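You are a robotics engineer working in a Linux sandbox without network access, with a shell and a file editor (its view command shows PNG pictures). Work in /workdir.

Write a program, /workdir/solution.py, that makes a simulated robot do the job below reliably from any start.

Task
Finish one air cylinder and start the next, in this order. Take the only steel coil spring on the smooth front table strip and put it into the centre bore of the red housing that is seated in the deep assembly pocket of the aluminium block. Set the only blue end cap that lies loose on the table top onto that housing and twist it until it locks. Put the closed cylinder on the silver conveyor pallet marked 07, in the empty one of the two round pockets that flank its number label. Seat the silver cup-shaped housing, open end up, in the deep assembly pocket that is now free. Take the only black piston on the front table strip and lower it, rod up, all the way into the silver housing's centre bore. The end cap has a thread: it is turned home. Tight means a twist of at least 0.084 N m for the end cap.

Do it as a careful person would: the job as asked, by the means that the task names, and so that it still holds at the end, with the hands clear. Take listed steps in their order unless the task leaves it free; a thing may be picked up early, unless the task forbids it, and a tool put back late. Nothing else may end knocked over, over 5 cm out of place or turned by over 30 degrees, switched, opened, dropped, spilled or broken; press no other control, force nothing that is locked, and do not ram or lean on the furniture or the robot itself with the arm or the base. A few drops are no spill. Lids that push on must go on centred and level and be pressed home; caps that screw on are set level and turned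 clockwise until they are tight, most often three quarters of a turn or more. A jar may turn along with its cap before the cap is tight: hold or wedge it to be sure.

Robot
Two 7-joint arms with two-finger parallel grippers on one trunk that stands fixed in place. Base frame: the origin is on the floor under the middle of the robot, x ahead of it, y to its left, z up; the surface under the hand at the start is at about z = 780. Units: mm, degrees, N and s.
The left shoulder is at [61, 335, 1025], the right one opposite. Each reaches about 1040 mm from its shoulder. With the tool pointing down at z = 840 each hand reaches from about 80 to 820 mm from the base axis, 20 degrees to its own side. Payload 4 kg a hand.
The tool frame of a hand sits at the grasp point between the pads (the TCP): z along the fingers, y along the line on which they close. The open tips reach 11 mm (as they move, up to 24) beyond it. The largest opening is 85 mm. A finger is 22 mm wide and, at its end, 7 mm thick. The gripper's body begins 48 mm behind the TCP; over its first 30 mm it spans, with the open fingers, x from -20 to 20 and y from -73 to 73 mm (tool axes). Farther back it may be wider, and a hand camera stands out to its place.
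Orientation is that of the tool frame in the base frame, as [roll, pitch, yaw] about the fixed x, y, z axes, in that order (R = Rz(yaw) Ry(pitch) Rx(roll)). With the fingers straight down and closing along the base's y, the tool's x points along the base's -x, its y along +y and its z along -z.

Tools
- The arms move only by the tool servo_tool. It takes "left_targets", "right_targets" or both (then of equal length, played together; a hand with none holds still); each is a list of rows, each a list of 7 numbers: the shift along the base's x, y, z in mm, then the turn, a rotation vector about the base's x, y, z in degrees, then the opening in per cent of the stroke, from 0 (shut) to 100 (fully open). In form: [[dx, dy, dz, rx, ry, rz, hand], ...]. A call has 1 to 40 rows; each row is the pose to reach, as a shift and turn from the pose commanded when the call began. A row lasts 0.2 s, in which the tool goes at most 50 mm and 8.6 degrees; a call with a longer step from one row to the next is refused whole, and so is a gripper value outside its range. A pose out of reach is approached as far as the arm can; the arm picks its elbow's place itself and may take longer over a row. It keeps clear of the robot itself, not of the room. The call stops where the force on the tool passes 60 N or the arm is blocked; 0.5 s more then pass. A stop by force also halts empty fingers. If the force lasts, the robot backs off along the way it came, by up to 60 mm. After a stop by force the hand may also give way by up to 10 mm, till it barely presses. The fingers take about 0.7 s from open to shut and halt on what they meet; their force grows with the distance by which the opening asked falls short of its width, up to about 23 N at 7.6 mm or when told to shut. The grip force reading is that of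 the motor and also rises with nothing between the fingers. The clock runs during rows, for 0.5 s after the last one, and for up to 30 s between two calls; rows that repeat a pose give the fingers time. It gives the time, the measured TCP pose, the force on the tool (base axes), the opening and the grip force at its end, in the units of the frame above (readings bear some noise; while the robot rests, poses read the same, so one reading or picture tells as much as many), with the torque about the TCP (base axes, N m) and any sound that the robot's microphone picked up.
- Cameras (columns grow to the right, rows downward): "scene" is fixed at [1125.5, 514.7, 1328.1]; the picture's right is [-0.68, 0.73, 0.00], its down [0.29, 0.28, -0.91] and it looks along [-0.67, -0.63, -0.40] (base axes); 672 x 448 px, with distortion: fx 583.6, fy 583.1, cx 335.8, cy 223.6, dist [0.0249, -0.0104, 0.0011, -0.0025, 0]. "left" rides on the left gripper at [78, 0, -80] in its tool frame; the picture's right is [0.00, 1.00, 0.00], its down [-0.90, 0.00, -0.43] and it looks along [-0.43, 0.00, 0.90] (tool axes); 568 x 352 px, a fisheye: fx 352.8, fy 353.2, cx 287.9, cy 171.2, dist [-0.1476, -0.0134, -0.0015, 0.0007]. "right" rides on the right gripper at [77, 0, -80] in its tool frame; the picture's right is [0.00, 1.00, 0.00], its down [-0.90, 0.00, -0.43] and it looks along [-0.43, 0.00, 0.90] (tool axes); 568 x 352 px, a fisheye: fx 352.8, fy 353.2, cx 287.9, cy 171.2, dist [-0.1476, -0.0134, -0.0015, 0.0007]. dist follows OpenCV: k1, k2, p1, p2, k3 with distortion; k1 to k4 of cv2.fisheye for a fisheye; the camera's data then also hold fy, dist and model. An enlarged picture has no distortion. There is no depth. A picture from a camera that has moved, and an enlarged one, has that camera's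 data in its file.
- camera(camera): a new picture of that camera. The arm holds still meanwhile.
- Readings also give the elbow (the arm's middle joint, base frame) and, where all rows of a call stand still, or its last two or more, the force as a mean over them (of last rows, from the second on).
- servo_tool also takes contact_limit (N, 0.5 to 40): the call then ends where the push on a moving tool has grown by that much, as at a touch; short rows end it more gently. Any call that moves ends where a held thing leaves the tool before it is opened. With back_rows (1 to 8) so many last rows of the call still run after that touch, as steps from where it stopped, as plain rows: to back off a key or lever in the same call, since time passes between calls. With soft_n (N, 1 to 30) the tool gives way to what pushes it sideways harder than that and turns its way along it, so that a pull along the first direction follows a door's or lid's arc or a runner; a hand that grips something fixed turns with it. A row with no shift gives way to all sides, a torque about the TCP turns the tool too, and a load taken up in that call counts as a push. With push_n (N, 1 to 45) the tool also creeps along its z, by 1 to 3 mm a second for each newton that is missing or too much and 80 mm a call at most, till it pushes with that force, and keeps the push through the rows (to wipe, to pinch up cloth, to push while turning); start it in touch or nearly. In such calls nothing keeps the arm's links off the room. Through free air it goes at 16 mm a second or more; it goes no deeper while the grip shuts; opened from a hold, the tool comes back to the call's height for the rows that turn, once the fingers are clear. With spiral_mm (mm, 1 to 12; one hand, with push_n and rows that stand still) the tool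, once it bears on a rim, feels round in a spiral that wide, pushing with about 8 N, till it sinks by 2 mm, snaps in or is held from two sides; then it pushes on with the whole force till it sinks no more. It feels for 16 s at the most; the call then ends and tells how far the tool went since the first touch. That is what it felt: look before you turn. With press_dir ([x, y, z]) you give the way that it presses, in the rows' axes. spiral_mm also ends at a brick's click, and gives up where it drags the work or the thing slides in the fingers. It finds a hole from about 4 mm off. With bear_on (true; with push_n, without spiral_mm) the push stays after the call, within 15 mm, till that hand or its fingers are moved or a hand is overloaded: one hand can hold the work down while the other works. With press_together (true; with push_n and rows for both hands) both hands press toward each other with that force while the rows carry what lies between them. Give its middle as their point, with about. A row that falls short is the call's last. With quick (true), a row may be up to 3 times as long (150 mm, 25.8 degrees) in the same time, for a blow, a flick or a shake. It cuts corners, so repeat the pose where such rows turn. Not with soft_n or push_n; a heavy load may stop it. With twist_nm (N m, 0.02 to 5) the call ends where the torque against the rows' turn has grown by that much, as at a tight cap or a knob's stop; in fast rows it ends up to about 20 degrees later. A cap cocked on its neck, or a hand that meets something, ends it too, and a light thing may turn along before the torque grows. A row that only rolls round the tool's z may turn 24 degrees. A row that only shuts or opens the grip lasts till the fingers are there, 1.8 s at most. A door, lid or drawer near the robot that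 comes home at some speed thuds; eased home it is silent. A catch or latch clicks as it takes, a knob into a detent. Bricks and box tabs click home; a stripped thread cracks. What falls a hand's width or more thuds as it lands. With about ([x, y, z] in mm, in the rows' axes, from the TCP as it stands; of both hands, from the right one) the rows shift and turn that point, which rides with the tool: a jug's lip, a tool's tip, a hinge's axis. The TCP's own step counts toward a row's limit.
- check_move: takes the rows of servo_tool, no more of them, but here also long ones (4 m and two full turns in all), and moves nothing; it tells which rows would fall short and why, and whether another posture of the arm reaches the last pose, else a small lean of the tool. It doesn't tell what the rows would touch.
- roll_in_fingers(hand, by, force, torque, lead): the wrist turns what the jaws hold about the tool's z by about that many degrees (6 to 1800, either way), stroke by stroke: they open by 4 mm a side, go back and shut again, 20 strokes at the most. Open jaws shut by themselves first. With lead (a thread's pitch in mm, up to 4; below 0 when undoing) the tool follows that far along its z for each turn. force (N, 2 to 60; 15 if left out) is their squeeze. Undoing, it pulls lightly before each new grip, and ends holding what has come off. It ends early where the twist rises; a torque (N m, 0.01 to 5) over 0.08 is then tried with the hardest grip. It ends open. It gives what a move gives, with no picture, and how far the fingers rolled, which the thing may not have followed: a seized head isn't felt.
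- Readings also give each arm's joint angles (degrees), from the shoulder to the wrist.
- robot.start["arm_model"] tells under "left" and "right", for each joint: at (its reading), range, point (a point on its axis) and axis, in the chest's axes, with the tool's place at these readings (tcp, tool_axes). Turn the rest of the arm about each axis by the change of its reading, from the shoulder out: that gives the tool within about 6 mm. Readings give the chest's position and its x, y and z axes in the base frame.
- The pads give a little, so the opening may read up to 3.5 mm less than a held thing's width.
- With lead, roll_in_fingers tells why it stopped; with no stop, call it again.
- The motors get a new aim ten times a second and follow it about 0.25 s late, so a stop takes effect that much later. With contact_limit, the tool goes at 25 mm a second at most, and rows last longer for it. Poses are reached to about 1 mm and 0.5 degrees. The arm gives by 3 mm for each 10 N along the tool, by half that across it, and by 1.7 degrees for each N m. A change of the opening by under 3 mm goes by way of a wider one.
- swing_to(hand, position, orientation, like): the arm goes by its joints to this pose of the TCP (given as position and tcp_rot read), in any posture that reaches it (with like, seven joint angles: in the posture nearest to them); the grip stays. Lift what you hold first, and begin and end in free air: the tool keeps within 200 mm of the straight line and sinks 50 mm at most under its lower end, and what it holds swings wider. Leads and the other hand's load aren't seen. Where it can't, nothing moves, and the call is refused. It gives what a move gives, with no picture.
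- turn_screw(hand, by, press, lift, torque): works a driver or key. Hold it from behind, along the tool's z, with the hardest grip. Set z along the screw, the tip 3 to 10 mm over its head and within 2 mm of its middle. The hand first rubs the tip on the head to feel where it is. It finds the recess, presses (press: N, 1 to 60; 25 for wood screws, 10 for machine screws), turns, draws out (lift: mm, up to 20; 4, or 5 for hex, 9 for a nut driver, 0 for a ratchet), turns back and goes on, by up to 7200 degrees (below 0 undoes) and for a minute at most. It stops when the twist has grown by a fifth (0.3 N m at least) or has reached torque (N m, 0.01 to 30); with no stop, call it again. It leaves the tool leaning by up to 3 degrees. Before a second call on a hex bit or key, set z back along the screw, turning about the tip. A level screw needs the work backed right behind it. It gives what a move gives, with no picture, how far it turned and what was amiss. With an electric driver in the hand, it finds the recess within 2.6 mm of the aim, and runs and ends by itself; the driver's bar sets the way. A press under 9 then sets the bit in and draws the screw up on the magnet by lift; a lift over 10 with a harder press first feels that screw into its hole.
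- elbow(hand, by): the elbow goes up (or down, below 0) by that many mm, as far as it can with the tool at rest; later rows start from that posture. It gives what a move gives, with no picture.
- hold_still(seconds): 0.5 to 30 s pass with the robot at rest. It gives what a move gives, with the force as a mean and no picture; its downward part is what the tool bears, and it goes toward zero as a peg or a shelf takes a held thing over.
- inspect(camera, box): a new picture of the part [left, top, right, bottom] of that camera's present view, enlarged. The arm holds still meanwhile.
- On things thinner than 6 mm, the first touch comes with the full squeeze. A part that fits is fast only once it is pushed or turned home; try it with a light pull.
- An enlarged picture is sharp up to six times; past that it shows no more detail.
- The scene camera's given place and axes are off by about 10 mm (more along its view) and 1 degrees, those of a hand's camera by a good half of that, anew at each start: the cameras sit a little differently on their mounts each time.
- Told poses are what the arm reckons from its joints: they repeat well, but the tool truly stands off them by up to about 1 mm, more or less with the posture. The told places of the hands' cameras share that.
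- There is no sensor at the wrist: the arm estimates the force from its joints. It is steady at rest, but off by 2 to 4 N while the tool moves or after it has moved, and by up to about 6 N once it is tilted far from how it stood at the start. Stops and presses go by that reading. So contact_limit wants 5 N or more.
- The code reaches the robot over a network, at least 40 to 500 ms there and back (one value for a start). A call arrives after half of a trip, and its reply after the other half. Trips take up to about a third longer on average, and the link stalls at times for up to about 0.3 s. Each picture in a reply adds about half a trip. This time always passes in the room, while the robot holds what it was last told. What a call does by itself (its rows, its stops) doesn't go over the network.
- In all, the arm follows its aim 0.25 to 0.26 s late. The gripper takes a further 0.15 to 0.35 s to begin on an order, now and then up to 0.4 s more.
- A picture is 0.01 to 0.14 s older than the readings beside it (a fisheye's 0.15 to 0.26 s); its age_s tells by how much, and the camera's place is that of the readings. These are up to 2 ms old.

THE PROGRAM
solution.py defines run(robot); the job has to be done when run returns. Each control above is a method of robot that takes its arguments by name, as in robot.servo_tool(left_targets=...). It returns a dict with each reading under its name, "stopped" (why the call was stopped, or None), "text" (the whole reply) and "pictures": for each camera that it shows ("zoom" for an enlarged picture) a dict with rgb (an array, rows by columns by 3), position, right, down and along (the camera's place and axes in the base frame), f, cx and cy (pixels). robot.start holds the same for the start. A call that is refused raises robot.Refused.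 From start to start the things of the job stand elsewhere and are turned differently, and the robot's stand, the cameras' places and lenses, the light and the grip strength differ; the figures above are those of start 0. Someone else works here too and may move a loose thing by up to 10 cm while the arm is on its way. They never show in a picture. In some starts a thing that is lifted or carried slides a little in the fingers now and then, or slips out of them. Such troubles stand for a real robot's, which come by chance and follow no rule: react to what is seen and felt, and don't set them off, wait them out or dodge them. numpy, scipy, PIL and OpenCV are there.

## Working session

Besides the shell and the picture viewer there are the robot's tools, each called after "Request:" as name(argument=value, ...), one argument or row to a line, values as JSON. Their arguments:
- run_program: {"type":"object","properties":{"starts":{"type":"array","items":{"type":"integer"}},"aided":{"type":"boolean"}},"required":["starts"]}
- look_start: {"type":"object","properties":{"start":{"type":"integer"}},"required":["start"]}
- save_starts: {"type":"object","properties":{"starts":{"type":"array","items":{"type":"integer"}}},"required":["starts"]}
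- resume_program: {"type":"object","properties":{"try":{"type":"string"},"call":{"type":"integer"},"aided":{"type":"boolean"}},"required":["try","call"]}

Start 0 reads:
time_s: 0.0
left_position: [447.7, 104.9, 1130.1]
left_tcp_rot: [-180.0, 0.0, 180.0]
left_contact_force: [0.0, 0.0, 0.0]
left_moment: [0.0, 0.0, 0.0]
left_grip_width: 85.1
left_grasp_force: 0.0
left_joint angles: [14.9, 20.4, -23.9, 67.8, 8.2, 93.4, 143.1]
left_elbow: [201.1, 298.7, 1419.9]
right_position: [387.2, -247.9, 1195.5]
right_tcp_rot: [-180.0, 0.0, 180.0]
right_contact_force: [0.0, 0.0, 0.0]
right_moment: [0.0, 0.0, 0.0]
right_grip_width: 85.1
right_grasp_force: 0.0
right_joint angles: [-41.8, 12.5, -72.0, 73.5, 12.2, 102.3, 152.8]
right_elbow: [117.1, -393.8, 1437.1]
chest position: [-0.0, -0.0, 1024.7]
chest axes: [[1.0, 0.0, 0.0], [0.0, 1.0, 0.0], [0.0, 0.0, 1.0]]
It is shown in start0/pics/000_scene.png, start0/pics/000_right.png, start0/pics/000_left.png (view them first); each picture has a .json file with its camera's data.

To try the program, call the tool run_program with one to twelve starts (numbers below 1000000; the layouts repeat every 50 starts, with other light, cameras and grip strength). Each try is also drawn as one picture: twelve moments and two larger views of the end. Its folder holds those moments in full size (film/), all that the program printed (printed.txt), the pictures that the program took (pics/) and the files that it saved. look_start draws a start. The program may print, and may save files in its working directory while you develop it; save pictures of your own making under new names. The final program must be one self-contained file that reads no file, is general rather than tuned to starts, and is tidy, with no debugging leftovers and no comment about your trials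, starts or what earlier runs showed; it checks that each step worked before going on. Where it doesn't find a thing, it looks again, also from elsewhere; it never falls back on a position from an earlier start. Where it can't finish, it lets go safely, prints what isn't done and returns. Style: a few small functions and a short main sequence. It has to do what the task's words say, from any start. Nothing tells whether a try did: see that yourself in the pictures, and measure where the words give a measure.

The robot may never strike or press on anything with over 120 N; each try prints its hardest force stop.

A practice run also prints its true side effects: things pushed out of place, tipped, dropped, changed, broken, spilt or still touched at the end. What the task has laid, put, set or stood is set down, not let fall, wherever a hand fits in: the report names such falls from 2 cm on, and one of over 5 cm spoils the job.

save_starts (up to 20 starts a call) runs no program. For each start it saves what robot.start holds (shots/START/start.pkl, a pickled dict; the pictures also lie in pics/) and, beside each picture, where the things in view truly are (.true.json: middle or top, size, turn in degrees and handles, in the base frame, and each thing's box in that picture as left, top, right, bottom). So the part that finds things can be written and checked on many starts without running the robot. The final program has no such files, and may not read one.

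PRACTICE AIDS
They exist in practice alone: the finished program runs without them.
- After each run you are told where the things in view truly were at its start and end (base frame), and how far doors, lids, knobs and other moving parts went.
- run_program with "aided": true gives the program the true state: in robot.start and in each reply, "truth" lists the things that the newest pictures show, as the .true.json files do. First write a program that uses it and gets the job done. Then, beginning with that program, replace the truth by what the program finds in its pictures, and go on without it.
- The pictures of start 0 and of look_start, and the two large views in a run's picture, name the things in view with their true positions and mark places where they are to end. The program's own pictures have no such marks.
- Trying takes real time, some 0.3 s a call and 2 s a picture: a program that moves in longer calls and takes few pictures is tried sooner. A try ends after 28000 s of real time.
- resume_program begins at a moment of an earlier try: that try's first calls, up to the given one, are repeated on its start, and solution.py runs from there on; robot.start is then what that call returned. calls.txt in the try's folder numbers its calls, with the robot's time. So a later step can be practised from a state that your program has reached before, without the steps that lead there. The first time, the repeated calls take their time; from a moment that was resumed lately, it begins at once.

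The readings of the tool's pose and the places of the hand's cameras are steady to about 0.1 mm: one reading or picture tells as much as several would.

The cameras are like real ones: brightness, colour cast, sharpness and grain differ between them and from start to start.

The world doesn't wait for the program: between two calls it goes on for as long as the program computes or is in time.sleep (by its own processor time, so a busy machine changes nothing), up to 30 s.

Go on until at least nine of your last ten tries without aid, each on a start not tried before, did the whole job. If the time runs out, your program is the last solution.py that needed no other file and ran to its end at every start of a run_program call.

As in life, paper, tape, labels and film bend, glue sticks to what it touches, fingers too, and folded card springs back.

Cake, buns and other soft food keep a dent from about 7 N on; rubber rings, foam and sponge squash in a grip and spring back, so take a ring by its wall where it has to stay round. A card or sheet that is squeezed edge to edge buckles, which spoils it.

```bash
cd /workdir; ls -laR . | head -50; cat start0/pics/*.json; nproc; free -g; python3 -V
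```

```text
.:
total 16
drwxr-xr-x  4 agent agent 4096 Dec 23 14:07 .
drwxr-xr-x 22 root  root  4096 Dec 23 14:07 ..
drwxr-xr-x  2 agent agent 4096 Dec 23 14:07 pics
drwxr-xr-x  3 agent agent 4096 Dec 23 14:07 start0

./pics:
total 8
drwxr-xr-x 2 agent agent 4096 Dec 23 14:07 .
drwxr-xr-x 4 agent agent 4096 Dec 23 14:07 ..

./start0:
total 12
drwxr-xr-x 3 agent agent 4096 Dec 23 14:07 .
drwxr-xr-x 4 agent agent 4096 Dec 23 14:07 ..
drwxr-xr-x 2 agent agent 4096 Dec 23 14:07 pics

./start0/pics:
total 1028
drwxr-xr-x 2 agent agent   4096 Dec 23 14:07 .
drwxr-xr-x 3 agent agent   4096 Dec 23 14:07 ..
-rw-r--r-- 1 agent agent    266 Jan  1  1970 000_left.json
-rw-r--r-- 1 agent agent 298387 Jan  1  1970 000_left.png
-rw-r--r-- 1 agent agent    271 Jan  1  1970 000_right.json
-rw-r--r-- 1 agent agent 281719 Jan  1  1970 000_right.png
-rw-r--r-- 1 agent agent    276 Jan  1  1970 000_scene.json
-rw-r--r-- 1 agent agent 448102 Jan  1  1970 000_scene.png
{"position": [369.7, 104.7, 1209.8], "right": [-0.0005, 1.0, 0.001], "down": [0.9028, 0.0001, 0.43], "along": [0.43, 0.0011, -0.9028], "f": 352.8, "cx": 287.9, "cy": 171.2, "fy": 353.2, "dist": [-0.1476, -0.0134, -0.0015, 0.0007], "model": "fisheye", "age_s": 0.176}{"position": [310.6, -248.6, 1275.6], "right": [-0.0012, 1.0, 0.0009], "down": [0.9031, 0.0006, 0.4295], "along": [0.4295, 0.0013, -0.9031], "f": 352.8, "cx": 287.9, "cy": 171.2, "fy": 353.2, "dist": [-0.1476, -0.0134, -0.0015, 0.0007], "model": "fisheye", "age_s": 0.23}{"position": [1125.5, 514.7, 1328.1], "right": [-0.6849, 0.7287, 0.0], "down": [0.2943, 0.2766, -0.9148], "along": [-0.6666, -0.6265, -0.4039], "f": 583.6, "cx": 335.8, "cy": 223.6, "fy": 583.1, "dist": [0.0249, -0.0104, 0.0011, -0.0025, 0], "model": "radial", "age_s": 0.088}2
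               total        used        free      shared  buff/cache   available
Mem:               3           0           3           0           0           3
Swap:              0           0           0
Python 3.13.15
```

View /workdir/start0/pics/000_scene.png

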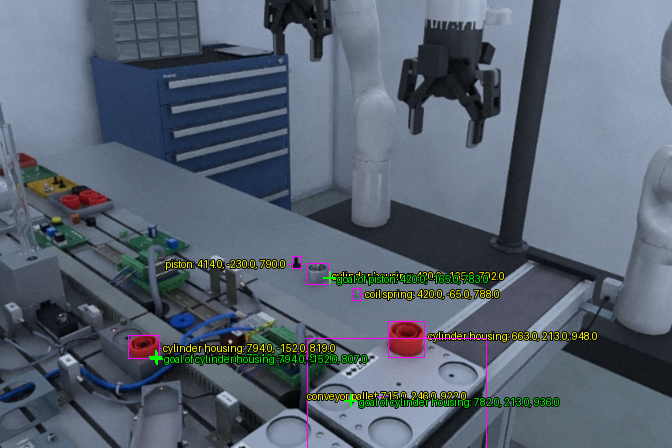

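View /workdir/start0/pics/000_right.png

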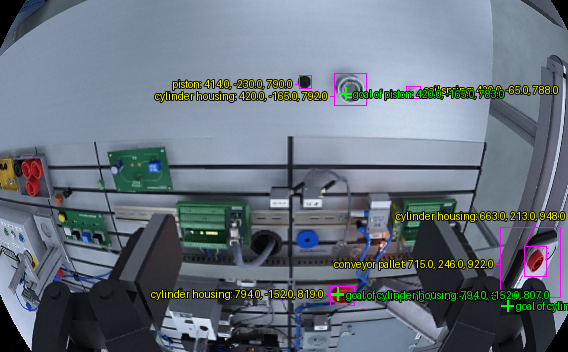

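View /workdir/start0/pics/000_left.png

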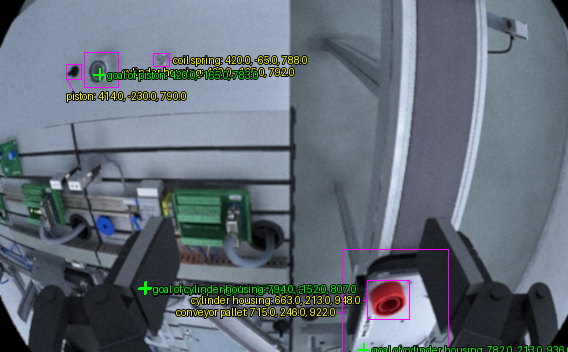

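Request:
save_starts(
  starts=[0,1,2,3,4,5,6,7,8,9,10,11,12,13,14,15,16,17,18,19],
)

```text
shots/0: start.pkl, pics/000_scene.true.json, pics/000_right.true.json, pics/000_left.true.json
shots/1: start.pkl, pics/000_scene.true.json, pics/000_right.true.json, pics/000_left.true.json
shots/2: start.pkl, pics/000_scene.true.json, pics/000_right.true.json, pics/000_left.true.json
shots/3: start.pkl, pics/000_scene.true.json, pics/000_right.true.json, pics/000_left.true.json
shots/4: start.pkl, pics/000_scene.true.json, pics/000_right.true.json, pics/000_left.true.json
shots/5: start.pkl, pics/000_scene.true.json, pics/000_right.true.json, pics/000_left.true.json
shots/6: start.pkl, pics/000_scene.true.json, pics/000_right.true.json, pics/000_left.true.json
shots/7: start.pkl, pics/000_scene.true.json, pics/000_right.true.json, pics/000_left.true.json
shots/8: start.pkl, pics/000_scene.true.json, pics/000_right.true.json, pics/000_left.true.json
shots/9: start.pkl, pics/000_scene.true.json, pics/000_right.true.json, pics/000_left.true.json
shots/10: start.pkl, pics/000_scene.true.json, pics/000_right.true.json, pics/000_left.true.json
shots/11: start.pkl, pics/000_scene.true.json, pics/000_right.true.json, pics/000_left.true.json
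shots/12: start.pkl, pics/000_scene.true.json, pics/000_right.true.json, pics/000_left.true.json
shots/13: start.pkl, pics/000_scene.true.json, pics/000_right.true.json, pics/000_left.true.json
shots/14: start.pkl, pics/000_scene.true.json, pics/000_right.true.json, pics/000_left.true.json
shots/15: start.pkl, pics/000_scene.true.json, pics/000_right.true.json, pics/000_left.true.json
shots/16: start.pkl, pics/000_scene.true.json, pics/000_right.true.json, pics/000_left.true.json
shots/17: start.pkl, pics/000_scene.true.json, pics/000_right.true.json, pics/000_left.true.json
shots/18: start.pkl, pics/000_scene.true.json, pics/000_right.true.json, pics/000_left.true.json
shots/19: start.pkl, pics/000_scene.true.json, pics/000_right.true.json, pics/000_left.true.json
```

```bash
cd /workdir; ls shots/0 shots/0/pics; for c in scene right left; do cat shots/0/pics/000_$c.true.json; echo; done; python3 -c "
import pickle
d=pickle.load(open('shots/0/start.pkl','rb'))
for k,v in d.items():
    if k=='pictures':
        for c,p in v.items(): print(c,{a:(b.shape if a=='rgb' else b) for a,b in p.items()})
    else: print(k,repr(v))
"; pip list 2>/dev/null
```

```text
shots/0:
pics
start.pkl

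shots/0/pics:
000_left.json
000_left.png
000_left.true.json
000_right.json
000_right.png
000_right.true.json
000_scene.json
000_scene.png
000_scene.true.json
{"time_s": 0.0, "things": [{"name": "coil spring", "centre": [420.0, -65.0, 788.0], "size": [15.0, 15.0, 17.0], "yaw": -90.0, "tilt": 0, "foot_top_z": [780.0, 797.0], "box": [352, 288, 361, 300]}, {"name": "housing in block", "top": [794.0, -152.0, 810.0], "size": [21.0, 21.0], "yaw": -90.0}, {"name": "cylinder housing", "centre": [794.0, -152.0, 819.0], "size": [40.0, 40.0, 25.0], "yaw": -40.0, "tilt": 0, "foot_top_z": [807.0, 832.0], "box": [128, 335, 159, 358]}, {"name": "rear right pocket of pallet seven", "top": [782.0, 213.0, 936.0], "size": [42.0, 42.0], "yaw": -90.0}, {"name": "cylinder housing", "centre": [420.0, -165.0, 792.0], "size": [40.0, 40.0, 25.0], "yaw": -90.0, "tilt": 0, "foot_top_z": [780.0, 805.0], "box": [307, 263, 328, 284]}, {"name": "deep assembly pocket", "top": [794.0, -152.0, 807.0], "size": [42.0, 42.0], "yaw": -90.0}, {"name": "piston", "centre": [414.0, -230.0, 790.0], "size": [19.0, 19.0, 21.0], "yaw": -129.0, "tilt": 0, "foot_top_z": [780.0, 801.0], "box": [292, 256, 301, 268]}, {"name": "housing silver", "top": [420.0, -165.0, 783.0], "size": [21.0, 21.0], "yaw": 159.0}, {"name": "cylinder housing", "centre": [663.0, 213.0, 948.0], "size": [40.0, 40.0, 25.0], "yaw": -35.0, "tilt": 0, "foot_top_z": [936.0, 961.0], "box": [388, 321, 424, 357]}, {"name": "conveyor pallet", "centre": [715.0, 246.0, 922.0], "size": [132.0, 186.0, 35.0], "yaw": -90.0, "tilt": 0, "foot_top_z": [905.0, 940.0], "box": [307, 338, 486, 449]}]}
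{"time_s": 0.0, "things": [{"name": "coil spring", "centre": [420.0, -65.0, 788.0], "size": [15.0, 15.0, 17.0], "yaw": -90.0, "tilt": 0, "foot_top_z": [780.0, 797.0], "box": [406, 86, 420, 98]}, {"name": "housing in block", "top": [794.0, -152.0, 810.0], "size": [21.0, 21.0], "yaw": -90.0}, {"name": "cylinder housing", "centre": [794.0, -152.0, 819.0], "size": [40.0, 40.0, 25.0], "yaw": -40.0, "tilt": 0, "foot_top_z": [807.0, 832.0], "box": [330, 286, 354, 305]}, {"name": "rear right pocket of pallet seven", "top": [782.0, 213.0, 936.0], "size": [42.0, 42.0], "yaw": -90.0}, {"name": "cylinder housing", "centre": [420.0, -165.0, 792.0], "size": [40.0, 40.0, 25.0], "yaw": -90.0, "tilt": 0, "foot_top_z": [780.0, 805.0], "box": [334, 73, 366, 105]}, {"name": "deep assembly pocket", "top": [794.0, -152.0, 807.0], "size": [42.0, 42.0], "yaw": -90.0}, {"name": "piston", "centre": [414.0, -230.0, 790.0], "size": [19.0, 19.0, 21.0], "yaw": -129.0, "tilt": 0, "foot_top_z": [780.0, 801.0], "box": [299, 75, 311, 88]}, {"name": "housing silver", "top": [420.0, -165.0, 783.0], "size": [21.0, 21.0], "yaw": 159.0}, {"name": "cylinder housing", "centre": [663.0, 213.0, 948.0], "size": [40.0, 40.0, 25.0], "yaw": -35.0, "tilt": 0, "foot_top_z": [936.0, 961.0], "box": [524, 246, 546, 276]}, {"name": "conveyor pallet", "centre": [715.0, 246.0, 922.0], "size": [132.0, 186.0, 35.0], "yaw": -90.0, "tilt": 0, "foot_top_z": [905.0, 940.0], "box": [500, 227, 560, 297]}]}
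{"time_s": 0.0, "things": [{"name": "coil spring", "centre": [420.0, -65.0, 788.0], "size": [15.0, 15.0, 17.0], "yaw": -90.0, "tilt": 0, "foot_top_z": [780.0, 797.0], "box": [153, 53, 169, 66]}, {"name": "housing in block", "top": [794.0, -152.0, 810.0], "size": [21.0, 21.0], "yaw": -90.0}, {"name": "cylinder housing", "centre": [794.0, -152.0, 819.0], "size": [40.0, 40.0, 25.0], "yaw": -40.0, "tilt": 0, "foot_top_z": [807.0, 832.0]}, {"name": "rear right pocket of pallet seven", "top": [782.0, 213.0, 936.0], "size": [42.0, 42.0], "yaw": -90.0}, {"name": "cylinder housing", "centre": [420.0, -165.0, 792.0], "size": [40.0, 40.0, 25.0], "yaw": -90.0, "tilt": 0, "foot_top_z": [780.0, 805.0], "box": [84, 52, 118, 87]}, {"name": "deep assembly pocket", "top": [794.0, -152.0, 807.0], "size": [42.0, 42.0], "yaw": -90.0}, {"name": "piston", "centre": [414.0, -230.0, 790.0], "size": [19.0, 19.0, 21.0], "yaw": -129.0, "tilt": 0, "foot_top_z": [780.0, 801.0], "box": [66, 64, 81, 79]}, {"name": "housing silver", "top": [420.0, -165.0, 783.0], "size": [21.0, 21.0], "yaw": 159.0}, {"name": "cylinder housing", "centre": [663.0, 213.0, 948.0], "size": [40.0, 40.0, 25.0], "yaw": -35.0, "tilt": 0, "foot_top_z": [936.0, 961.0], "box": [367, 280, 409, 319]}, {"name": "conveyor pallet", "centre": [715.0, 246.0, 922.0], "size": [132.0, 186.0, 35.0], "yaw": -90.0, "tilt": 0, "foot_top_z": [905.0, 940.0], "box": [342, 249, 448, 360]}]}
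stopped None
text 'time_s: 0.0\nleft_position: [447.7, 104.9, 1130.1]\nleft_tcp_rot: [-180.0, 0.0, 180.0]\nleft_contact_force: [0.0, 0.0, 0.0]\nleft_moment: [0.0, 0.0, 0.0]\nleft_grip_width: 85.1\nleft_grasp_force: 0.0\nleft_joint angles: [14.9, 20.4, -23.9, 67.8, 8.2, 93.4, 143.1]\nleft_elbow: [201.1, 298.7, 1419.9]\nright_position: [387.2, -247.9, 1195.5]\nright_tcp_rot: [-180.0, 0.0, 180.0]\nright_contact_force: [0.0, 0.0, 0.0]\nright_moment: [0.0, 0.0, 0.0]\nright_grip_width: 85.1\nright_grasp_force: 0.0\nright_joint angles: [-41.8, 12.5, -72.0, 73.5, 12.2, 102.3, 152.8]\nright_elbow: [117.1, -393.8, 1437.1]\nchest position: [-0.0, -0.0, 1024.7]\nchest axes: [[1.0, 0.0, 0.0], [0.0, 1.0, 0.0], [0.0, 0.0, 1.0]]'
time_s 0.0
left_position [447.7, 104.9, 1130.1]
left_tcp_rot [-180.0, 0.0, 180.0]
left_contact_force [0.0, 0.0, 0.0]
left_moment [0.0, 0.0, 0.0]
left_grip_width 85.1
left_grasp_force 0.0
left_joint angles [14.9, 20.4, -23.9, 67.8, 8.2, 93.4, 143.1]
left_elbow [201.1, 298.7, 1419.9]
right_position [387.2, -247.9, 1195.5]
right_tcp_rot [-180.0, 0.0, 180.0]
right_contact_force [0.0, 0.0, 0.0]
right_moment [0.0, 0.0, 0.0]
right_grip_width 85.1
right_grasp_force 0.0
right_joint angles [-41.8, 12.5, -72.0, 73.5, 12.2, 102.3, 152.8]
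right_elbow [117.1, -393.8, 1437.1]
chest position [-0.0, -0.0, 1024.7]
chest axes [[1.0, 0.0, 0.0], [0.0, 1.0, 0.0], [0.0, 0.0, 1.0]]
scene {'position': array([1125.5,  514.7, 1328.1]), 'right': array([-0.6849,  0.7287,  0.    ]), 'down': array([ 0.2943,  0.2766, -0.9148]), 'along': array([-0.6666, -0.6265, -0.4039]), 'f': 583.6, 'cx': 335.8, 'cy': 223.6, 'fy': 583.1, 'dist': array([ 0.0249, -0.0104,  0.0011, -0.0025,  0.    ]), 'model': 'radial', 'age_s': 0.088, 'rgb': (448, 672, 3)}
right {'position': array([ 310.6, -248.6, 1275.6]), 'right': array([-1.2e-03,  1.0e+00,  9.0e-04]), 'down': array([9.031e-01, 6.000e-04, 4.295e-01]), 'along': array([ 0.4295,  0.0013, -0.9031]), 'f': 352.8, 'cx': 287.9, 'cy': 171.2, 'fy': 353.2, 'dist': array([-0.1476, -0.0134, -0.0015,  0.0007]), 'model': 'fisheye', 'age_s': 0.23, 'rgb': (352, 568, 3)}
left {'position': array([ 369.7,  104.7, 1209.8]), 'right': array([-5.e-04,  1.e+00,  1.e-03]), 'down': array([9.028e-01, 1.000e-04, 4.300e-01]), 'along': array([ 0.43  ,  0.0011, -0.9028]), 'f': 352.8, 'cx': 287.9, 'cy': 171.2, 'fy': 353.2, 'dist': array([-0.1476, -0.0134, -0.0015,  0.0007]), 'model': 'fisheye', 'age_s': 0.176, 'rgb': (352, 568, 3)}
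arm_model {'left': {'at': [14.86, 20.39, -23.92, 67.83, 8.15, 93.38, 143.08], 'range': [[-175.0, 175.0], [-126.0, 126.0], [-175.0, 175.0], [2.0, 145.0], [-175.0, 175.0], [-117.0, 117.0], [-175.0, 175.0]], 'point': [[60.0, 330.0, -128.4], [61.4, 335.2, 0.0], [133.9, 322.6, 197.2], [200.9, 298.8, 395.3], [363.3, 168.7, 408.5], [447.7, 105.0, 414.7], [447.6, 104.9, 247.2]], 'axis': [[0.0, 0.0, -1.0], [0.2564, 0.9666, 0.0], [0.3368, -0.0893, 0.9373], [0.6017, 0.7861, -0.1413], [0.7978, -0.6001, 0.0588], [0.6011, 0.7992, 0.0003], [0.0, 0.0004, -1.0]], 'slides': [False, False, False, False, False, False, False], 'tcp': [447.6, 104.9, 105.2], 'tool_axes': [[-1.0, 0.0005, 0.0], [0.0005, 1.0, 0.0004], [0.0, 0.0004, -1.0]]}, 'right': {'at': [-41.76, 12.54, -71.99, 73.53, 12.17, 102.29, 152.81], 'range': [[-175.0, 175.0], [-126.0, 126.0], [-175.0, 175.0], [2.0, 145.0], [-175.0, 175.0], [-117.0, 117.0], [-175.0, 175.0]], 'point': [[60.0, -330.0, -128.4], [56.4, -334.0, 0.0], [86.3, -369.2, 205.4], [117.2, -394.2, 412.0], [295.3, -295.7, 457.6], [387.3, -248.3, 480.1], [387.1, -248.1, 312.7]], 'axis': [[0.0, 0.0, 1.0], [0.6661, 0.7459, 0.0], [-0.162, 0.1447, -0.9761], [-0.4865, 0.8489, 0.2066], [-0.8692, -0.4465, -0.2124], [-0.457, 0.8895, 0.0005], [0.0006, -0.0002, 1.0]], 'slides': [False, False, False, False, False, False, False], 'tcp': [387.0, -248.1, 170.6], 'tool_axes': [[-1.0, -0.0001, 0.0006], [-0.0001, 1.0, 0.0002], [-0.0006, 0.0002, -1.0]]}}
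```

```bash
cd /workdir; mkdir -p v; cat > mont.py <<'E'
import cv2,sys,numpy as np
def mont(files,out,cols=3,scale=1.0,labels=None):
    ims=[cv2.imread(f) if isinstance(f,str) else f for f in files]
    ims=[cv2.resize(i,None,fx=scale,fy=scale,interpolation=cv2.INTER_CUBIC if scale>1 else cv2.INTER_AREA) for i in ims]
    h=max(i.shape[0] for i in ims);w=max(i.shape[1] for i in ims)
    rows=(len(ims)+cols-1)//cols
    M=np.zeros((rows*h,cols*w,3),np.uint8)
    for k,i in enumerate(ims):
        i=i.copy()
        lab=labels[k] if labels else (files[k][-28:] if isinstance(files[k],str) else str(k))
        cv2.putText(i,lab,(3,14),0,0.45,(0,255,255),1)
        M[k//cols*h:k//cols*h+i.shape[0],k%cols*w:k%cols*w+i.shape[1]]=i
    cv2.imwrite(out,M)
if __name__=='__main__':
    mont(sys.argv[4:],sys.argv[1],int(sys.argv[2]),float(sys.argv[3]))
E
python3 mont.py v/a.png 3 1 shots/{1,2,3,4,5,6,7,8,9}/pics/000_scene.png;python3 mont.py v/b.png 3 1 shots/{1,2,3,4,5,6,7,8,9}/pics/000_right.png
```

```text
(no output)
```

View /workdir/v/a.png

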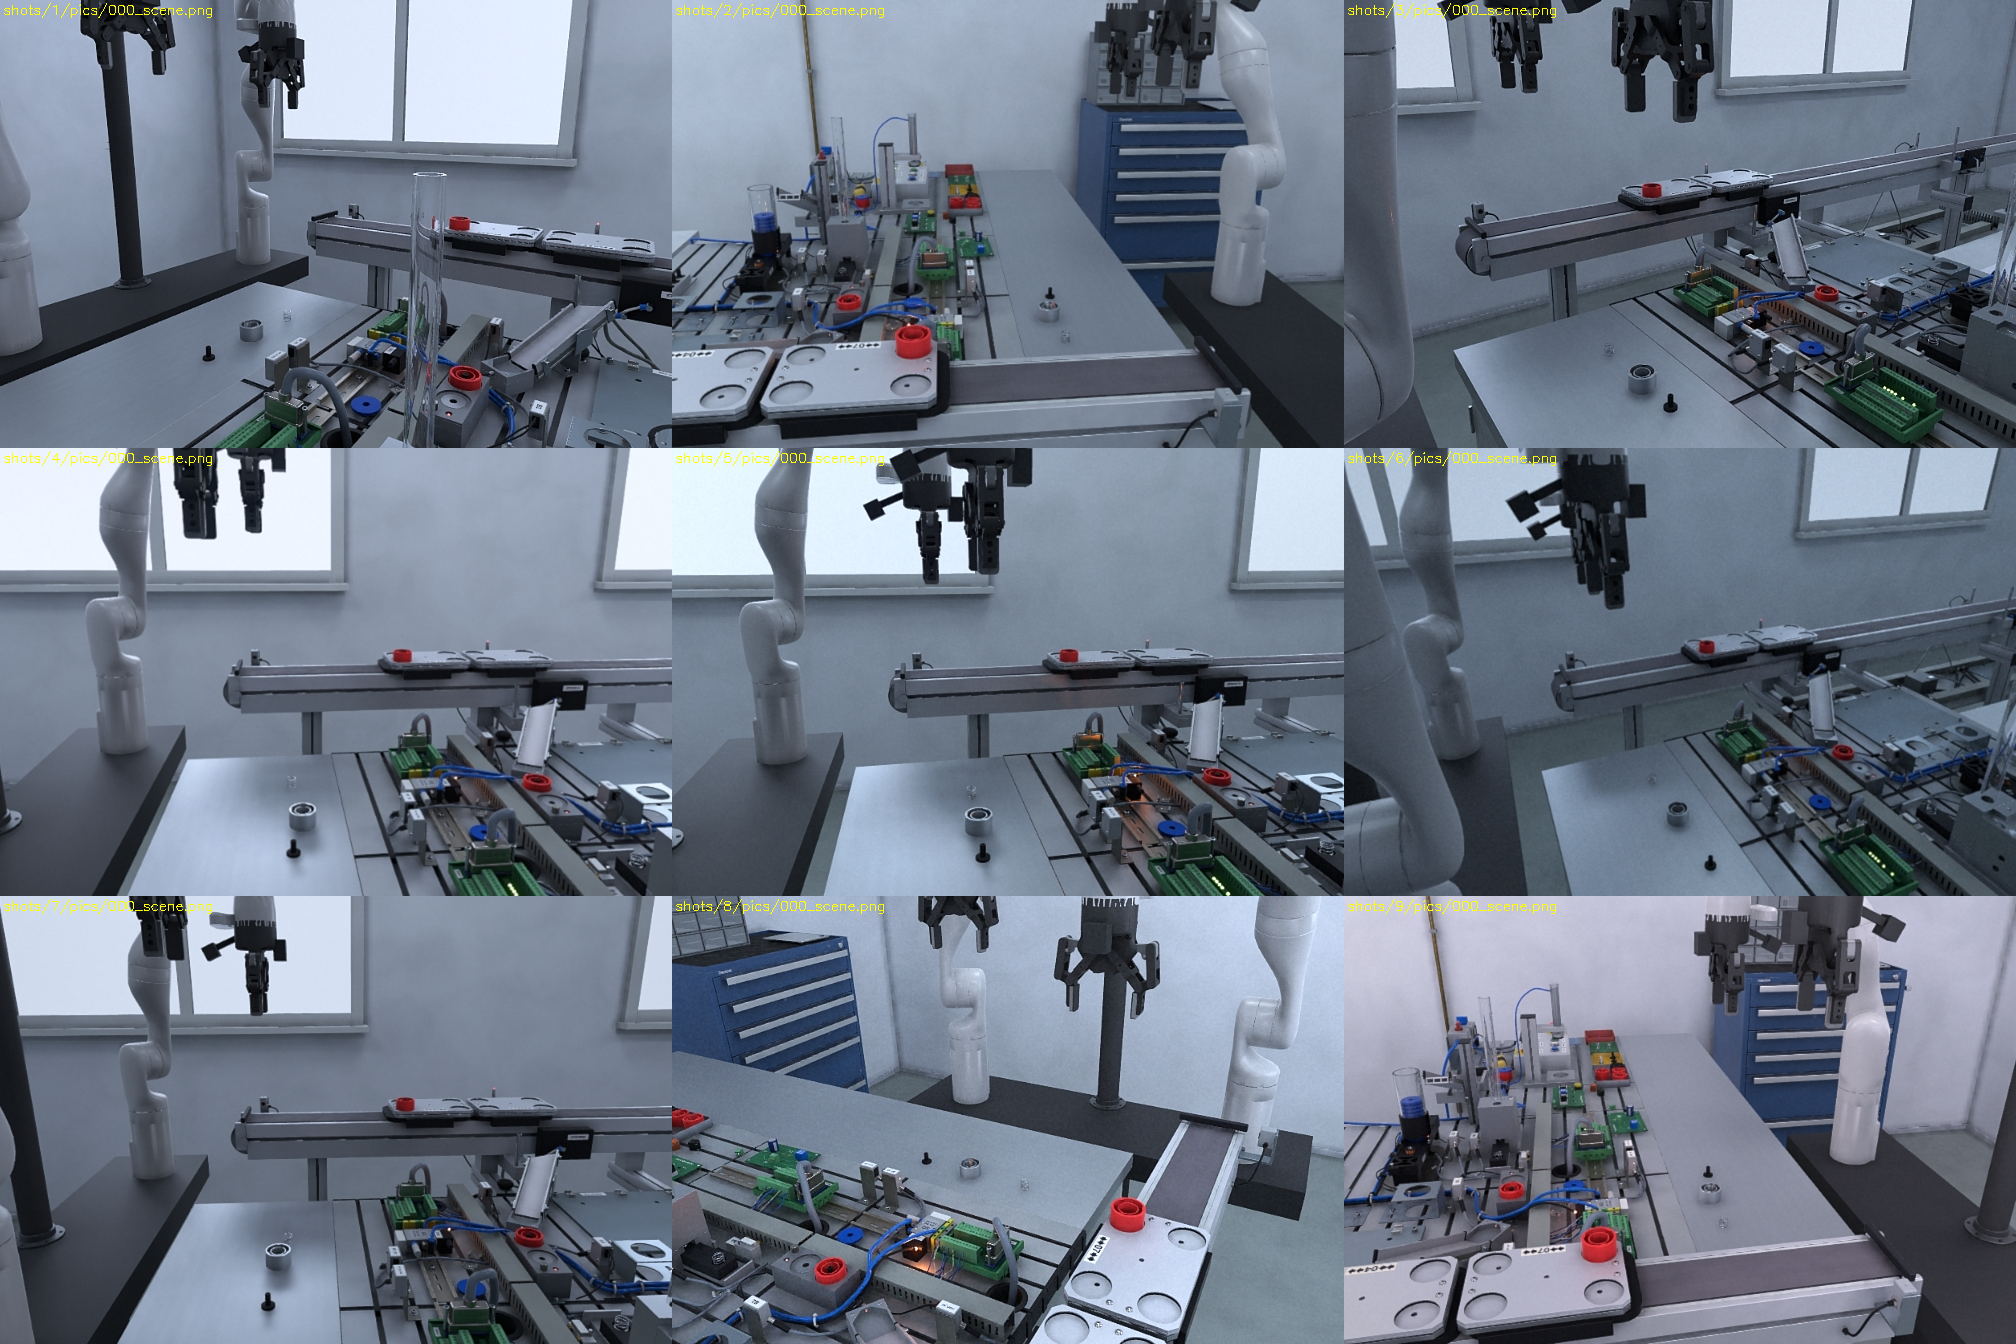

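View /workdir/v/b.png

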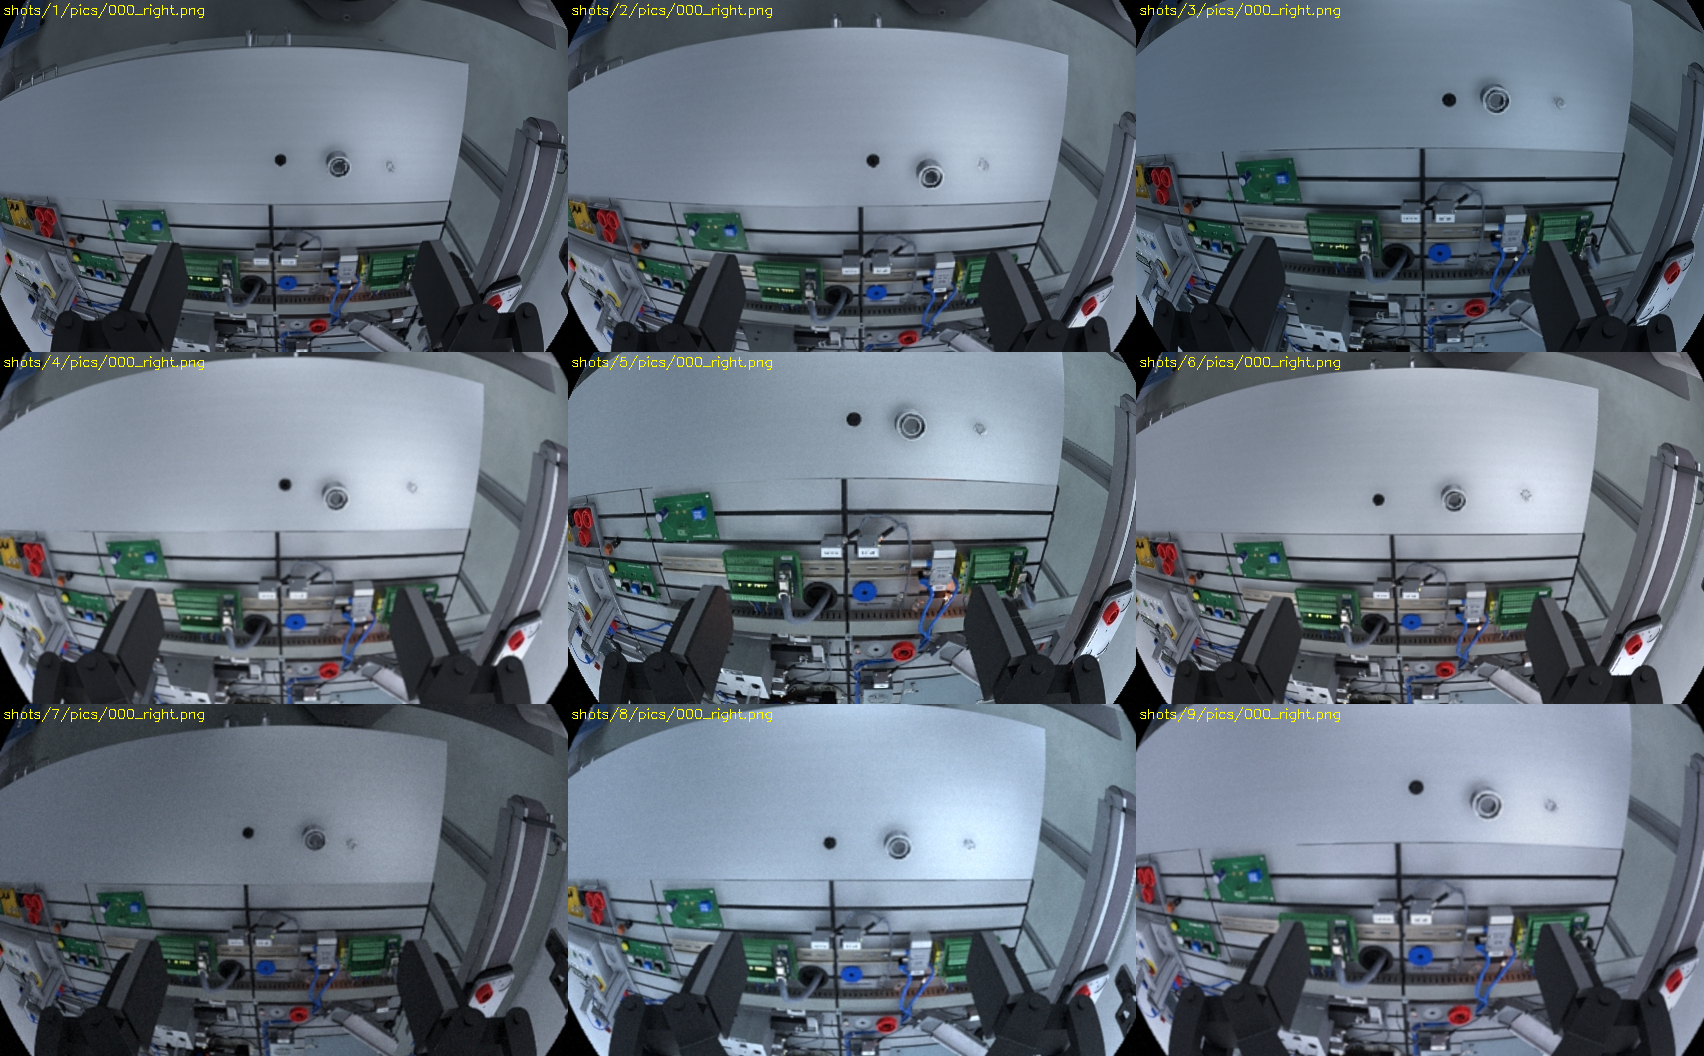

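```bash
cd /workdir; cat > lst2.py <<'E'
import json,pickle,sys,glob,numpy as np
for s in sorted(int(x.split('/')[1]) for x in glob.glob('shots/*')):
    T={}
    for c in ['scene','right','left']:
        for t in json.load(open(f'shots/{s}/pics/000_{c}.true.json'))['things']:
            T[t['name']]=np.array(t.get('centre',t.get('top')))
    o=T['deep assembly pocket']
    d=pickle.load(open(f'shots/{s}/start.pkl','rb'))
    p=d['pictures']['right']
    print(s,o[:2],{k[:8]:(v-o)[:2].astype(int).tolist() for k,v in T.items() if k in('coil spring','piston','housing silver','end cap','rear right pocket of pallet seven')}, (p['position']-d['right_position']).round(1),p['along'],p['f'],p['rgb'].shape,p['model'])
E
python3 lst2.py
```

```text
0 [ 794. -152.] {'coil spr': [-374, 87], 'rear rig': [-12, 365], 'piston': [-380, -78], 'housing ': [-374, -13]} [-76.6  -0.7  80.1] [ 0.4295  0.0013 -0.9031] 352.8 (352, 568, 3) fisheye
1 [ 844. -152.] {'coil spr': [-372, 108], 'rear rig': [-12, 365], 'piston': [-382, -79], 'housing ': [-378, 16]} [-76.6  -0.7  80. ] [ 0.4313  0.0018 -0.9021] 352.8 (352, 568, 3) fisheye
2 [ 844. -202.] {'coil spr': [-370, 92], 'rear rig': [-12, 365], 'piston': [-374, -80], 'housing ': [-356, 5]} [-77.3  -1.1  80.1] [ 4.275e-01  5.000e-04 -9.040e-01] 352.8 (352, 568, 3) fisheye
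3 [ 794. -152.] {'coil spr': [-374, 102], 'rear rig': [-12, 365], 'piston': [-368, -61], 'housing ': [-374, 2]} [-77.1  -0.9  80.1] [ 0.4348 -0.0032 -0.9005] 352.8 (352, 568, 3) fisheye
4 [ 794. -102.] {'coil spr': [-374, 115], 'rear rig': [-12, 365], 'piston': [-374, -85], 'housing ': [-359, -10]} [-77.3  -0.7  80.3] [ 4.306e-01 -2.000e-04 -9.025e-01] 352.8 (352, 568, 3) fisheye
5 [ 794. -102.] {'coil spr': [-374, 89], 'rear rig': [-12, 365], 'piston': [-378, -84], 'housing ': [-374, -11]} [-77.7  -0.2  80.1] [ 0.4305 -0.     -0.9026] 352.8 (352, 568, 3) fisheye
6 [ 794. -152.] {'coil spr': [-370, 121], 'rear rig': [-12, 365], 'piston': [-358, -117], 'housing ': [-364, 2]} [-77.5  -1.   80.1] [ 4.285e-01  8.000e-04 -9.036e-01] 352.8 (352, 568, 3) fisheye
7 [ 794. -202.] {'coil spr': [-374, 82], 'rear rig': [-12, 365], 'piston': [-391, -89], 'housing ': [-385, 19]} [-77.9   0.2  80. ] [ 0.4322  0.0024 -0.9018] 352.8 (352, 568, 3) fisheye
8 [ 794. -102.] {'coil spr': [-358, 115], 'rear rig': [-12, 365], 'piston': [-357, -98], 'housing ': [-357, 2]} [-76.3  -0.6  80.3] [ 0.4307  0.0012 -0.9025] 352.8 (352, 568, 3) fisheye
9 [ 794. -152.] {'coil spr': [-355, 107], 'rear rig': [-12, 365], 'piston': [-371, -73], 'housing ': [-354, 16], 'end cap': [-107, -68]} [-76.1   0.6  80. ] [ 4.307e-01 -9.000e-04 -9.025e-01] 352.8 (352, 568, 3) fisheye
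10 [ 794. -152.] {'coil spr': [-379, 107], 'rear rig': [-12, 365], 'piston': [-378, -104], 'housing ': [-394, -13]} [-76.6  -1.   80.2] [ 4.297e-01 -2.000e-04 -9.030e-01] 352.8 (352, 568, 3) fisheye
11 [ 794. -152.] {'coil spr': [-363, 89], 'rear rig': [-12, 365], 'piston': [-381, -117], 'housing ': [-374, 2]} [-76.4  -0.6  80.2] [ 0.43    0.0017 -0.9028] 352.8 (352, 568, 3) fisheye
12 [ 844. -152.] {'coil spr': [-393, 102], 'rear rig': [-12, 365], 'piston': [-372, -71], 'housing ': [-376, 18]} [-75.9  -0.2  80.3] [ 4.305e-01 -9.000e-04 -9.026e-01] 352.8 (352, 568, 3) fisheye
13 [ 844. -152.] {'coil spr': [-374, 117], 'rear rig': [-12, 365], 'piston': [-361, -37], 'housing ': [-374, 17]} [-76.    0.6  80.2] [ 0.4303 -0.0023 -0.9027] 352.8 (352, 568, 3) fisheye
14 [ 794. -152.] {'coil spr': [-374, 121], 'rear rig': [-12, 365], 'piston': [-362, -51], 'housing ': [-374, 21]} [-77.1   1.1  79.9] [ 0.4298 -0.0018 -0.9029] 352.8 (352, 568, 3) fisheye
15 [ 844. -102.] {'coil spr': [-386, 99], 'rear rig': [-12, 365], 'piston': [-389, -52], 'housing ': [-388, 1]} [-76.2  -1.   80.1] [ 0.431   0.0017 -0.9024] 352.8 (352, 568, 3) fisheye
16 [ 794. -202.] {'coil spr': [-374, 87], 'rear rig': [-12, 365], 'piston': [-392, -87], 'housing ': [-394, 1]} [-77.8  -0.6  80.4] [ 4.310e-01 -7.000e-04 -9.023e-01] 352.8 (352, 568, 3) fisheye
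17 [ 844. -152.] {'coil spr': [-374, 107], 'rear rig': [-12, 365], 'piston': [-367, -97], 'housing ': [-379, 14]} [-77.9  -0.7  80.1] [ 4.327e-01  2.000e-04 -9.015e-01] 352.8 (352, 568, 3) fisheye
18 [ 794. -152.] {'coil spr': [-357, 102], 'rear rig': [-12, 365], 'piston': [-380, -64], 'housing ': [-376, -1]} [-77.1   0.7  80. ] [ 4.290e-01 -1.000e-04 -9.033e-01] 352.8 (352, 568, 3) fisheye
19 [ 844. -152.] {'coil spr': [-374, 117], 'rear rig': [-12, 365], 'piston': [-362, -83], 'housing ': [-369, 17]} [-76.6  -1.4  80. ] [ 0.4302  0.0034 -0.9028] 352.8 (352, 568, 3) fisheye
```

```bash
cd /workdir; cat > base.py <<'E'
import numpy as np, cv2, pickle
from scipy.spatial.transform import Rotation as Rot
DOWN = Rot.from_euler('xyz',[180,0,180],degrees=True)
def ori(yaw=0,pitch=0):
    return Rot.from_euler('z',yaw,degrees=True)*Rot.from_euler('y',pitch,degrees=True)*DOWN
class Arm:
    def __init__(s,robot,side):
        s.r=robot;s.side=side;s.take(robot.start);s.p=s.pos.copy();s.R=s.rot;s.g=min(100,s.width/0.85)
    def take(s,d):
        s.d=d;k=s.side
        s.pos=np.array(d[k+'_position']);s.rot=Rot.from_euler('xyz',d[k+'_tcp_rot'],degrees=True)
        s.F=np.array(d[k+'_contact_force']);s.M=np.array(d[k+'_moment']);s.width=d[k+'_grip_width'];s.gf=d[k+'_grasp_force']
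        return d
    def show(s,tag=''):
        print(tag,'t',s.d['time_s'],'cmd',s.p.round(1),'pos',s.pos,'rot',s.d[s.side+'_tcp_rot'],'F',s.F,'M',s.M,'w',s.width,'gf',s.gf,'stop',s.d['stopped'],'J',s.d[s.side+'_joint angles'])
    def go(s,p=None,R=None,w=None,step=40,hold=0,rstep=8,**kw):
        p=s.p if p is None else np.array(p,float);R=s.R if R is None else R
        if w is not None: s.g=float(np.clip(w/0.85,0,100))
        dp=p-s.p;rv=(R*s.R.inv()).as_rotvec(degrees=True)
        n=int(max(1,np.ceil(np.linalg.norm(dp)/step),np.ceil(np.linalg.norm(rv)/rstep)))
        rows=[[*map(float,dp*k/n),*map(float,rv*k/n),s.g] for k in list(range(1,n+1))+[n]*hold]
        d=s.take(s.r.servo_tool(**{s.side+'_targets':rows},**kw))
        s.p=p;s.R=R
        s.show()
        if d['stopped']: s.p=s.pos.copy();print(d['text'])
        return d
    def pic(s): return s.r.camera(camera=s.side)['pictures'][s.side]
    def zoom(s,box): return s.r.inspect(camera=s.side,box=[int(b) for b in box])['pictures']['zoom']
def project(c,P):
    P=np.asarray(P,float)-c['position']
    x,y,z=P@c['right'],P@c['down'],P@c['along']
    if c.get('model')=='fisheye':
        r=np.hypot(x,y)+1e-12;t=np.arctan2(r,z);k=c['dist']
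        td=t*(1+k[0]*t**2+k[1]*t**4+k[2]*t**6+k[3]*t**8);a,b=x/r*td,y/r*td
    elif c.get('model')=='radial':
        a,b=x/z,y/z;k=c['dist'];r2=a*a+b*b;q=1+k[0]*r2+k[1]*r2**2+k[4]*r2**3
        a,b=a*q+2*k[2]*a*b+k[3]*(r2+2*a*a),b*q+k[2]*(r2+2*b*b)+2*k[3]*a*b
    else: a,b=x/z,y/z
    return np.stack([c['cx']+c['f']*a,c['cy']+c.get('fy',c['f'])*b],-1)
E
cat > ex1.py <<'E'
def run(robot):
    R=Arm(robot,'right');L=Arm(robot,'left')
    d=R.go([450,-165,900]);print(d.keys(),d['pictures'].keys(),d['text'])
    def zz(A,P,h=50):
        c=A.pic();u=project(c,P);z=A.zoom([u[0]-h,u[1]-h,u[0]+h,u[1]+h]);print({k:(v.shape if k=='rgb' else v) for k,v in z.items()},u)
    zz(R,[420,-165,795])
    R.go([450,-65,860]);zz(R,[420,-65,788],40)
    R.go([450,-230,860]);zz(R,[414,-230,788],40)
    R.go([450,-200,1100])
    R.go([750,-200,1100]);R.pic()
    R.go([700,-220,950]);zz(R,[687,-220,785]);print(R.d.get('truth'))
    R.go([800,-152,950]);zz(R,[794,-152,830])
    print(robot.camera(camera='right').get('truth'))
    robot.camera(camera='scene')
    L.go([760,213,1100]);zz(L,[782,213,936]);print(robot.camera(camera='left').get('truth'))
    L.go([790,213,1020]);zz(L,[782,213,936],70)
E
cat base.py ex1.py > solution.py
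```

```text
(no output)
```

Request:
run_program(
  starts=[0],
  aided=true,
)

```text
start 0: the program crashed; ended at 20 s after 27 calls; force stops 0; side effects: none; picture: runs/002_start0/film.png
truly, at the start (base frame, mm): coil spring middle [420.0, -65.0, 788.0], turned -90.0 degrees; housing in block top [794.0, -152.0, 810.0], turned -90.0 degrees; cylinder housing middle [794.0, -152.0, 819.0], turned -40.0 degrees; rear right pocket of pallet seven top [782.0, 213.0, 936.0], turned -90.0 degrees; cylinder housing middle [420.0, -165.0, 792.0], turned -90.0 degrees; deep assembly pocket top [794.0, -152.0, 807.0], turned -90.0 degrees; piston middle [414.0, -230.0, 790.0], turned -129.0 degrees; housing silver top [420.0, -165.0, 783.0], turned 159.0 degrees; cylinder housing middle [663.0, 213.0, 948.0], turned -35.0 degrees; conveyor pallet middle [715.0, 246.0, 922.0], turned -90.0 degrees
truly, at the end (base frame, mm): coil spring middle [420.0, -65.0, 788.0], turned -90.0 degrees; housing in block top [794.0, -152.0, 810.0], turned -90.0 degrees; cylinder housing middle [794.0, -152.0, 819.0], turned -40.0 degrees; rear right pocket of pallet seven top [782.0, 213.0, 936.0], turned -90.0 degrees; cylinder housing middle [420.0, -165.0, 792.0], turned -90.0 degrees; deep assembly pocket top [794.0, -152.0, 807.0], turned -90.0 degrees; piston middle [414.0, -230.0, 790.0], turned -129.0 degrees; housing silver top [420.0, -165.0, 783.0], turned 159.0 degrees; cylinder housing middle [663.0, 213.0, 948.0], turned -35.0 degrees; conveyor pallet middle [715.0, 246.0, 922.0], turned -90.0 degrees; piston middle [795.0, -152.0, 820.0], turned -90.0 degrees; duct cover middle [747.0, -74.0, 809.0], turned -90.0 degrees; end cap middle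 [687.0, -220.0, 784.0], turned -90.0 degrees; conveyor pallet middle [899.0, 246.0, 922.0], turned -90.0 degrees; coil spring middle [834.0, -332.0, 806.0], turned -90.0 degrees; spring slide middle [834.0, -374.0, 796.0], slid to 0.0 (shut 0.0, open 80.0)
truly, parts that move: spring slide slides from 0 (shut) to 80 (open) mm: 0 at the start, 0 to 0 on the way, 0 at the end; plate clamp knob turns from 0 (shut) to 360 (open) degrees: 0 at the start, 0 to 0 on the way, 0 at the end
me': 'housing silver', 'top': [420.0, -165.0, 783.0], 'size': [21.0, 21.0], 'yaw': 159.0}, {'name': 'piston', 'centre': [795.0, -152.0, 820.0], 'size': [19.0, 19.0, 21.0], 'yaw': -90.0, 'tilt': 0, 'foot_top_z': [810.0, 831.0]}, {'name': 'duct cover', 'centre': [747.0, -74.0, 809.0], 'size': [342.0, 34.0, 7.0], 'yaw': -90.0, 'tilt': 0, 'foot_top_z': [805.0, 813.0]}, {'name': 'cylinder housing', 'centre': [663.0, 213.0, 948.0], 'size': [40.0, 40.0, 25.0], 'yaw': -35.0, 'tilt': 0, 'foot_top_z': [936.0, 961.0]}, {'name': 'end cap', 'centre': [687.0, -220.0, 784.0], 'size': [40.0, 40.0, 8.0], 'yaw': -90.0, 'tilt': 0, 'foot_top_z': [780.0, 788.0]}, {'name': 'conveyor pallet', 'centre': [715.0, 246.0, 922.0], 'size': [132.0, 186.0, 35.0], 'yaw': -90.0, 'tilt': 0, 'foot_top_z': [905.0, 940.0]}, {'name': 'coil spring', 'centre': [834.0, -332.0, 806.0], 'size': [15.0, 15.0, 17.0], 'yaw': -90.0, 'tilt': 0, 'foot_top_z': [797.0, 814.0]}, {'name': 'spring slide', 'centre': [834.0, -374.0, 796.0], 'moves': 'slides', 'axis': [0.0, -1.0, 0.0], 'now': 0.0, 'shut_open': [0.0, 80.0]}, {'name': 'duct cover', 'centre': [747.0, -424.0, 809.0], 'size': [347.0, 34.0, 7.0], 'yaw': -90.0, 'tilt': 0, 'foot_top_z': [805.0, 812.0]}]
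 t 19.2 cmd [ 790.  213. 1020.] pos [ 691.9  180.3 1028.8] rot [-180.0, 0.1, 179.9] F [-0.4  0.2 -0.4] M [-0.01 -0.13 -0.2 ] w 85.1 gf 0.0 stop None J [12.6, 54.5, -3.1, 22.9, 2.6, 102.5, 166.2]
Traceback (most recent call last):
  File "solution.py", line 55, in run
    L.go([790,213,1020]);zz(L,[782,213,936],70)
                         ~~^^^^^^^^^^^^^^^^^^^^
  File "solution.py", line 44, in zz
    c=A.pic();u=project(c,P);z=A.zoom([u[0]-h,u[1]-h,u[0]+h,u[1]+h]);print({k:(v.shape if k=='rgb' else v) for k,v in z.items()},u)
                               ~~~~~~^^^^^^^^^^^^^^^^^^^^^^^^^^^^^^^
  File "solution.py", line 28, in zoom
    def zoom(s,box): return s.r.inspect(camera=s.side,box=[int(b) for b in box])['pictures']['zoom']
                            ~~~~~~~~~~~^^^^^^^^^^^^^^^^^^^^^^^^^^^^^^^^^^^^^^^^^
Refused: 354 is not a number from 0 to 352
```

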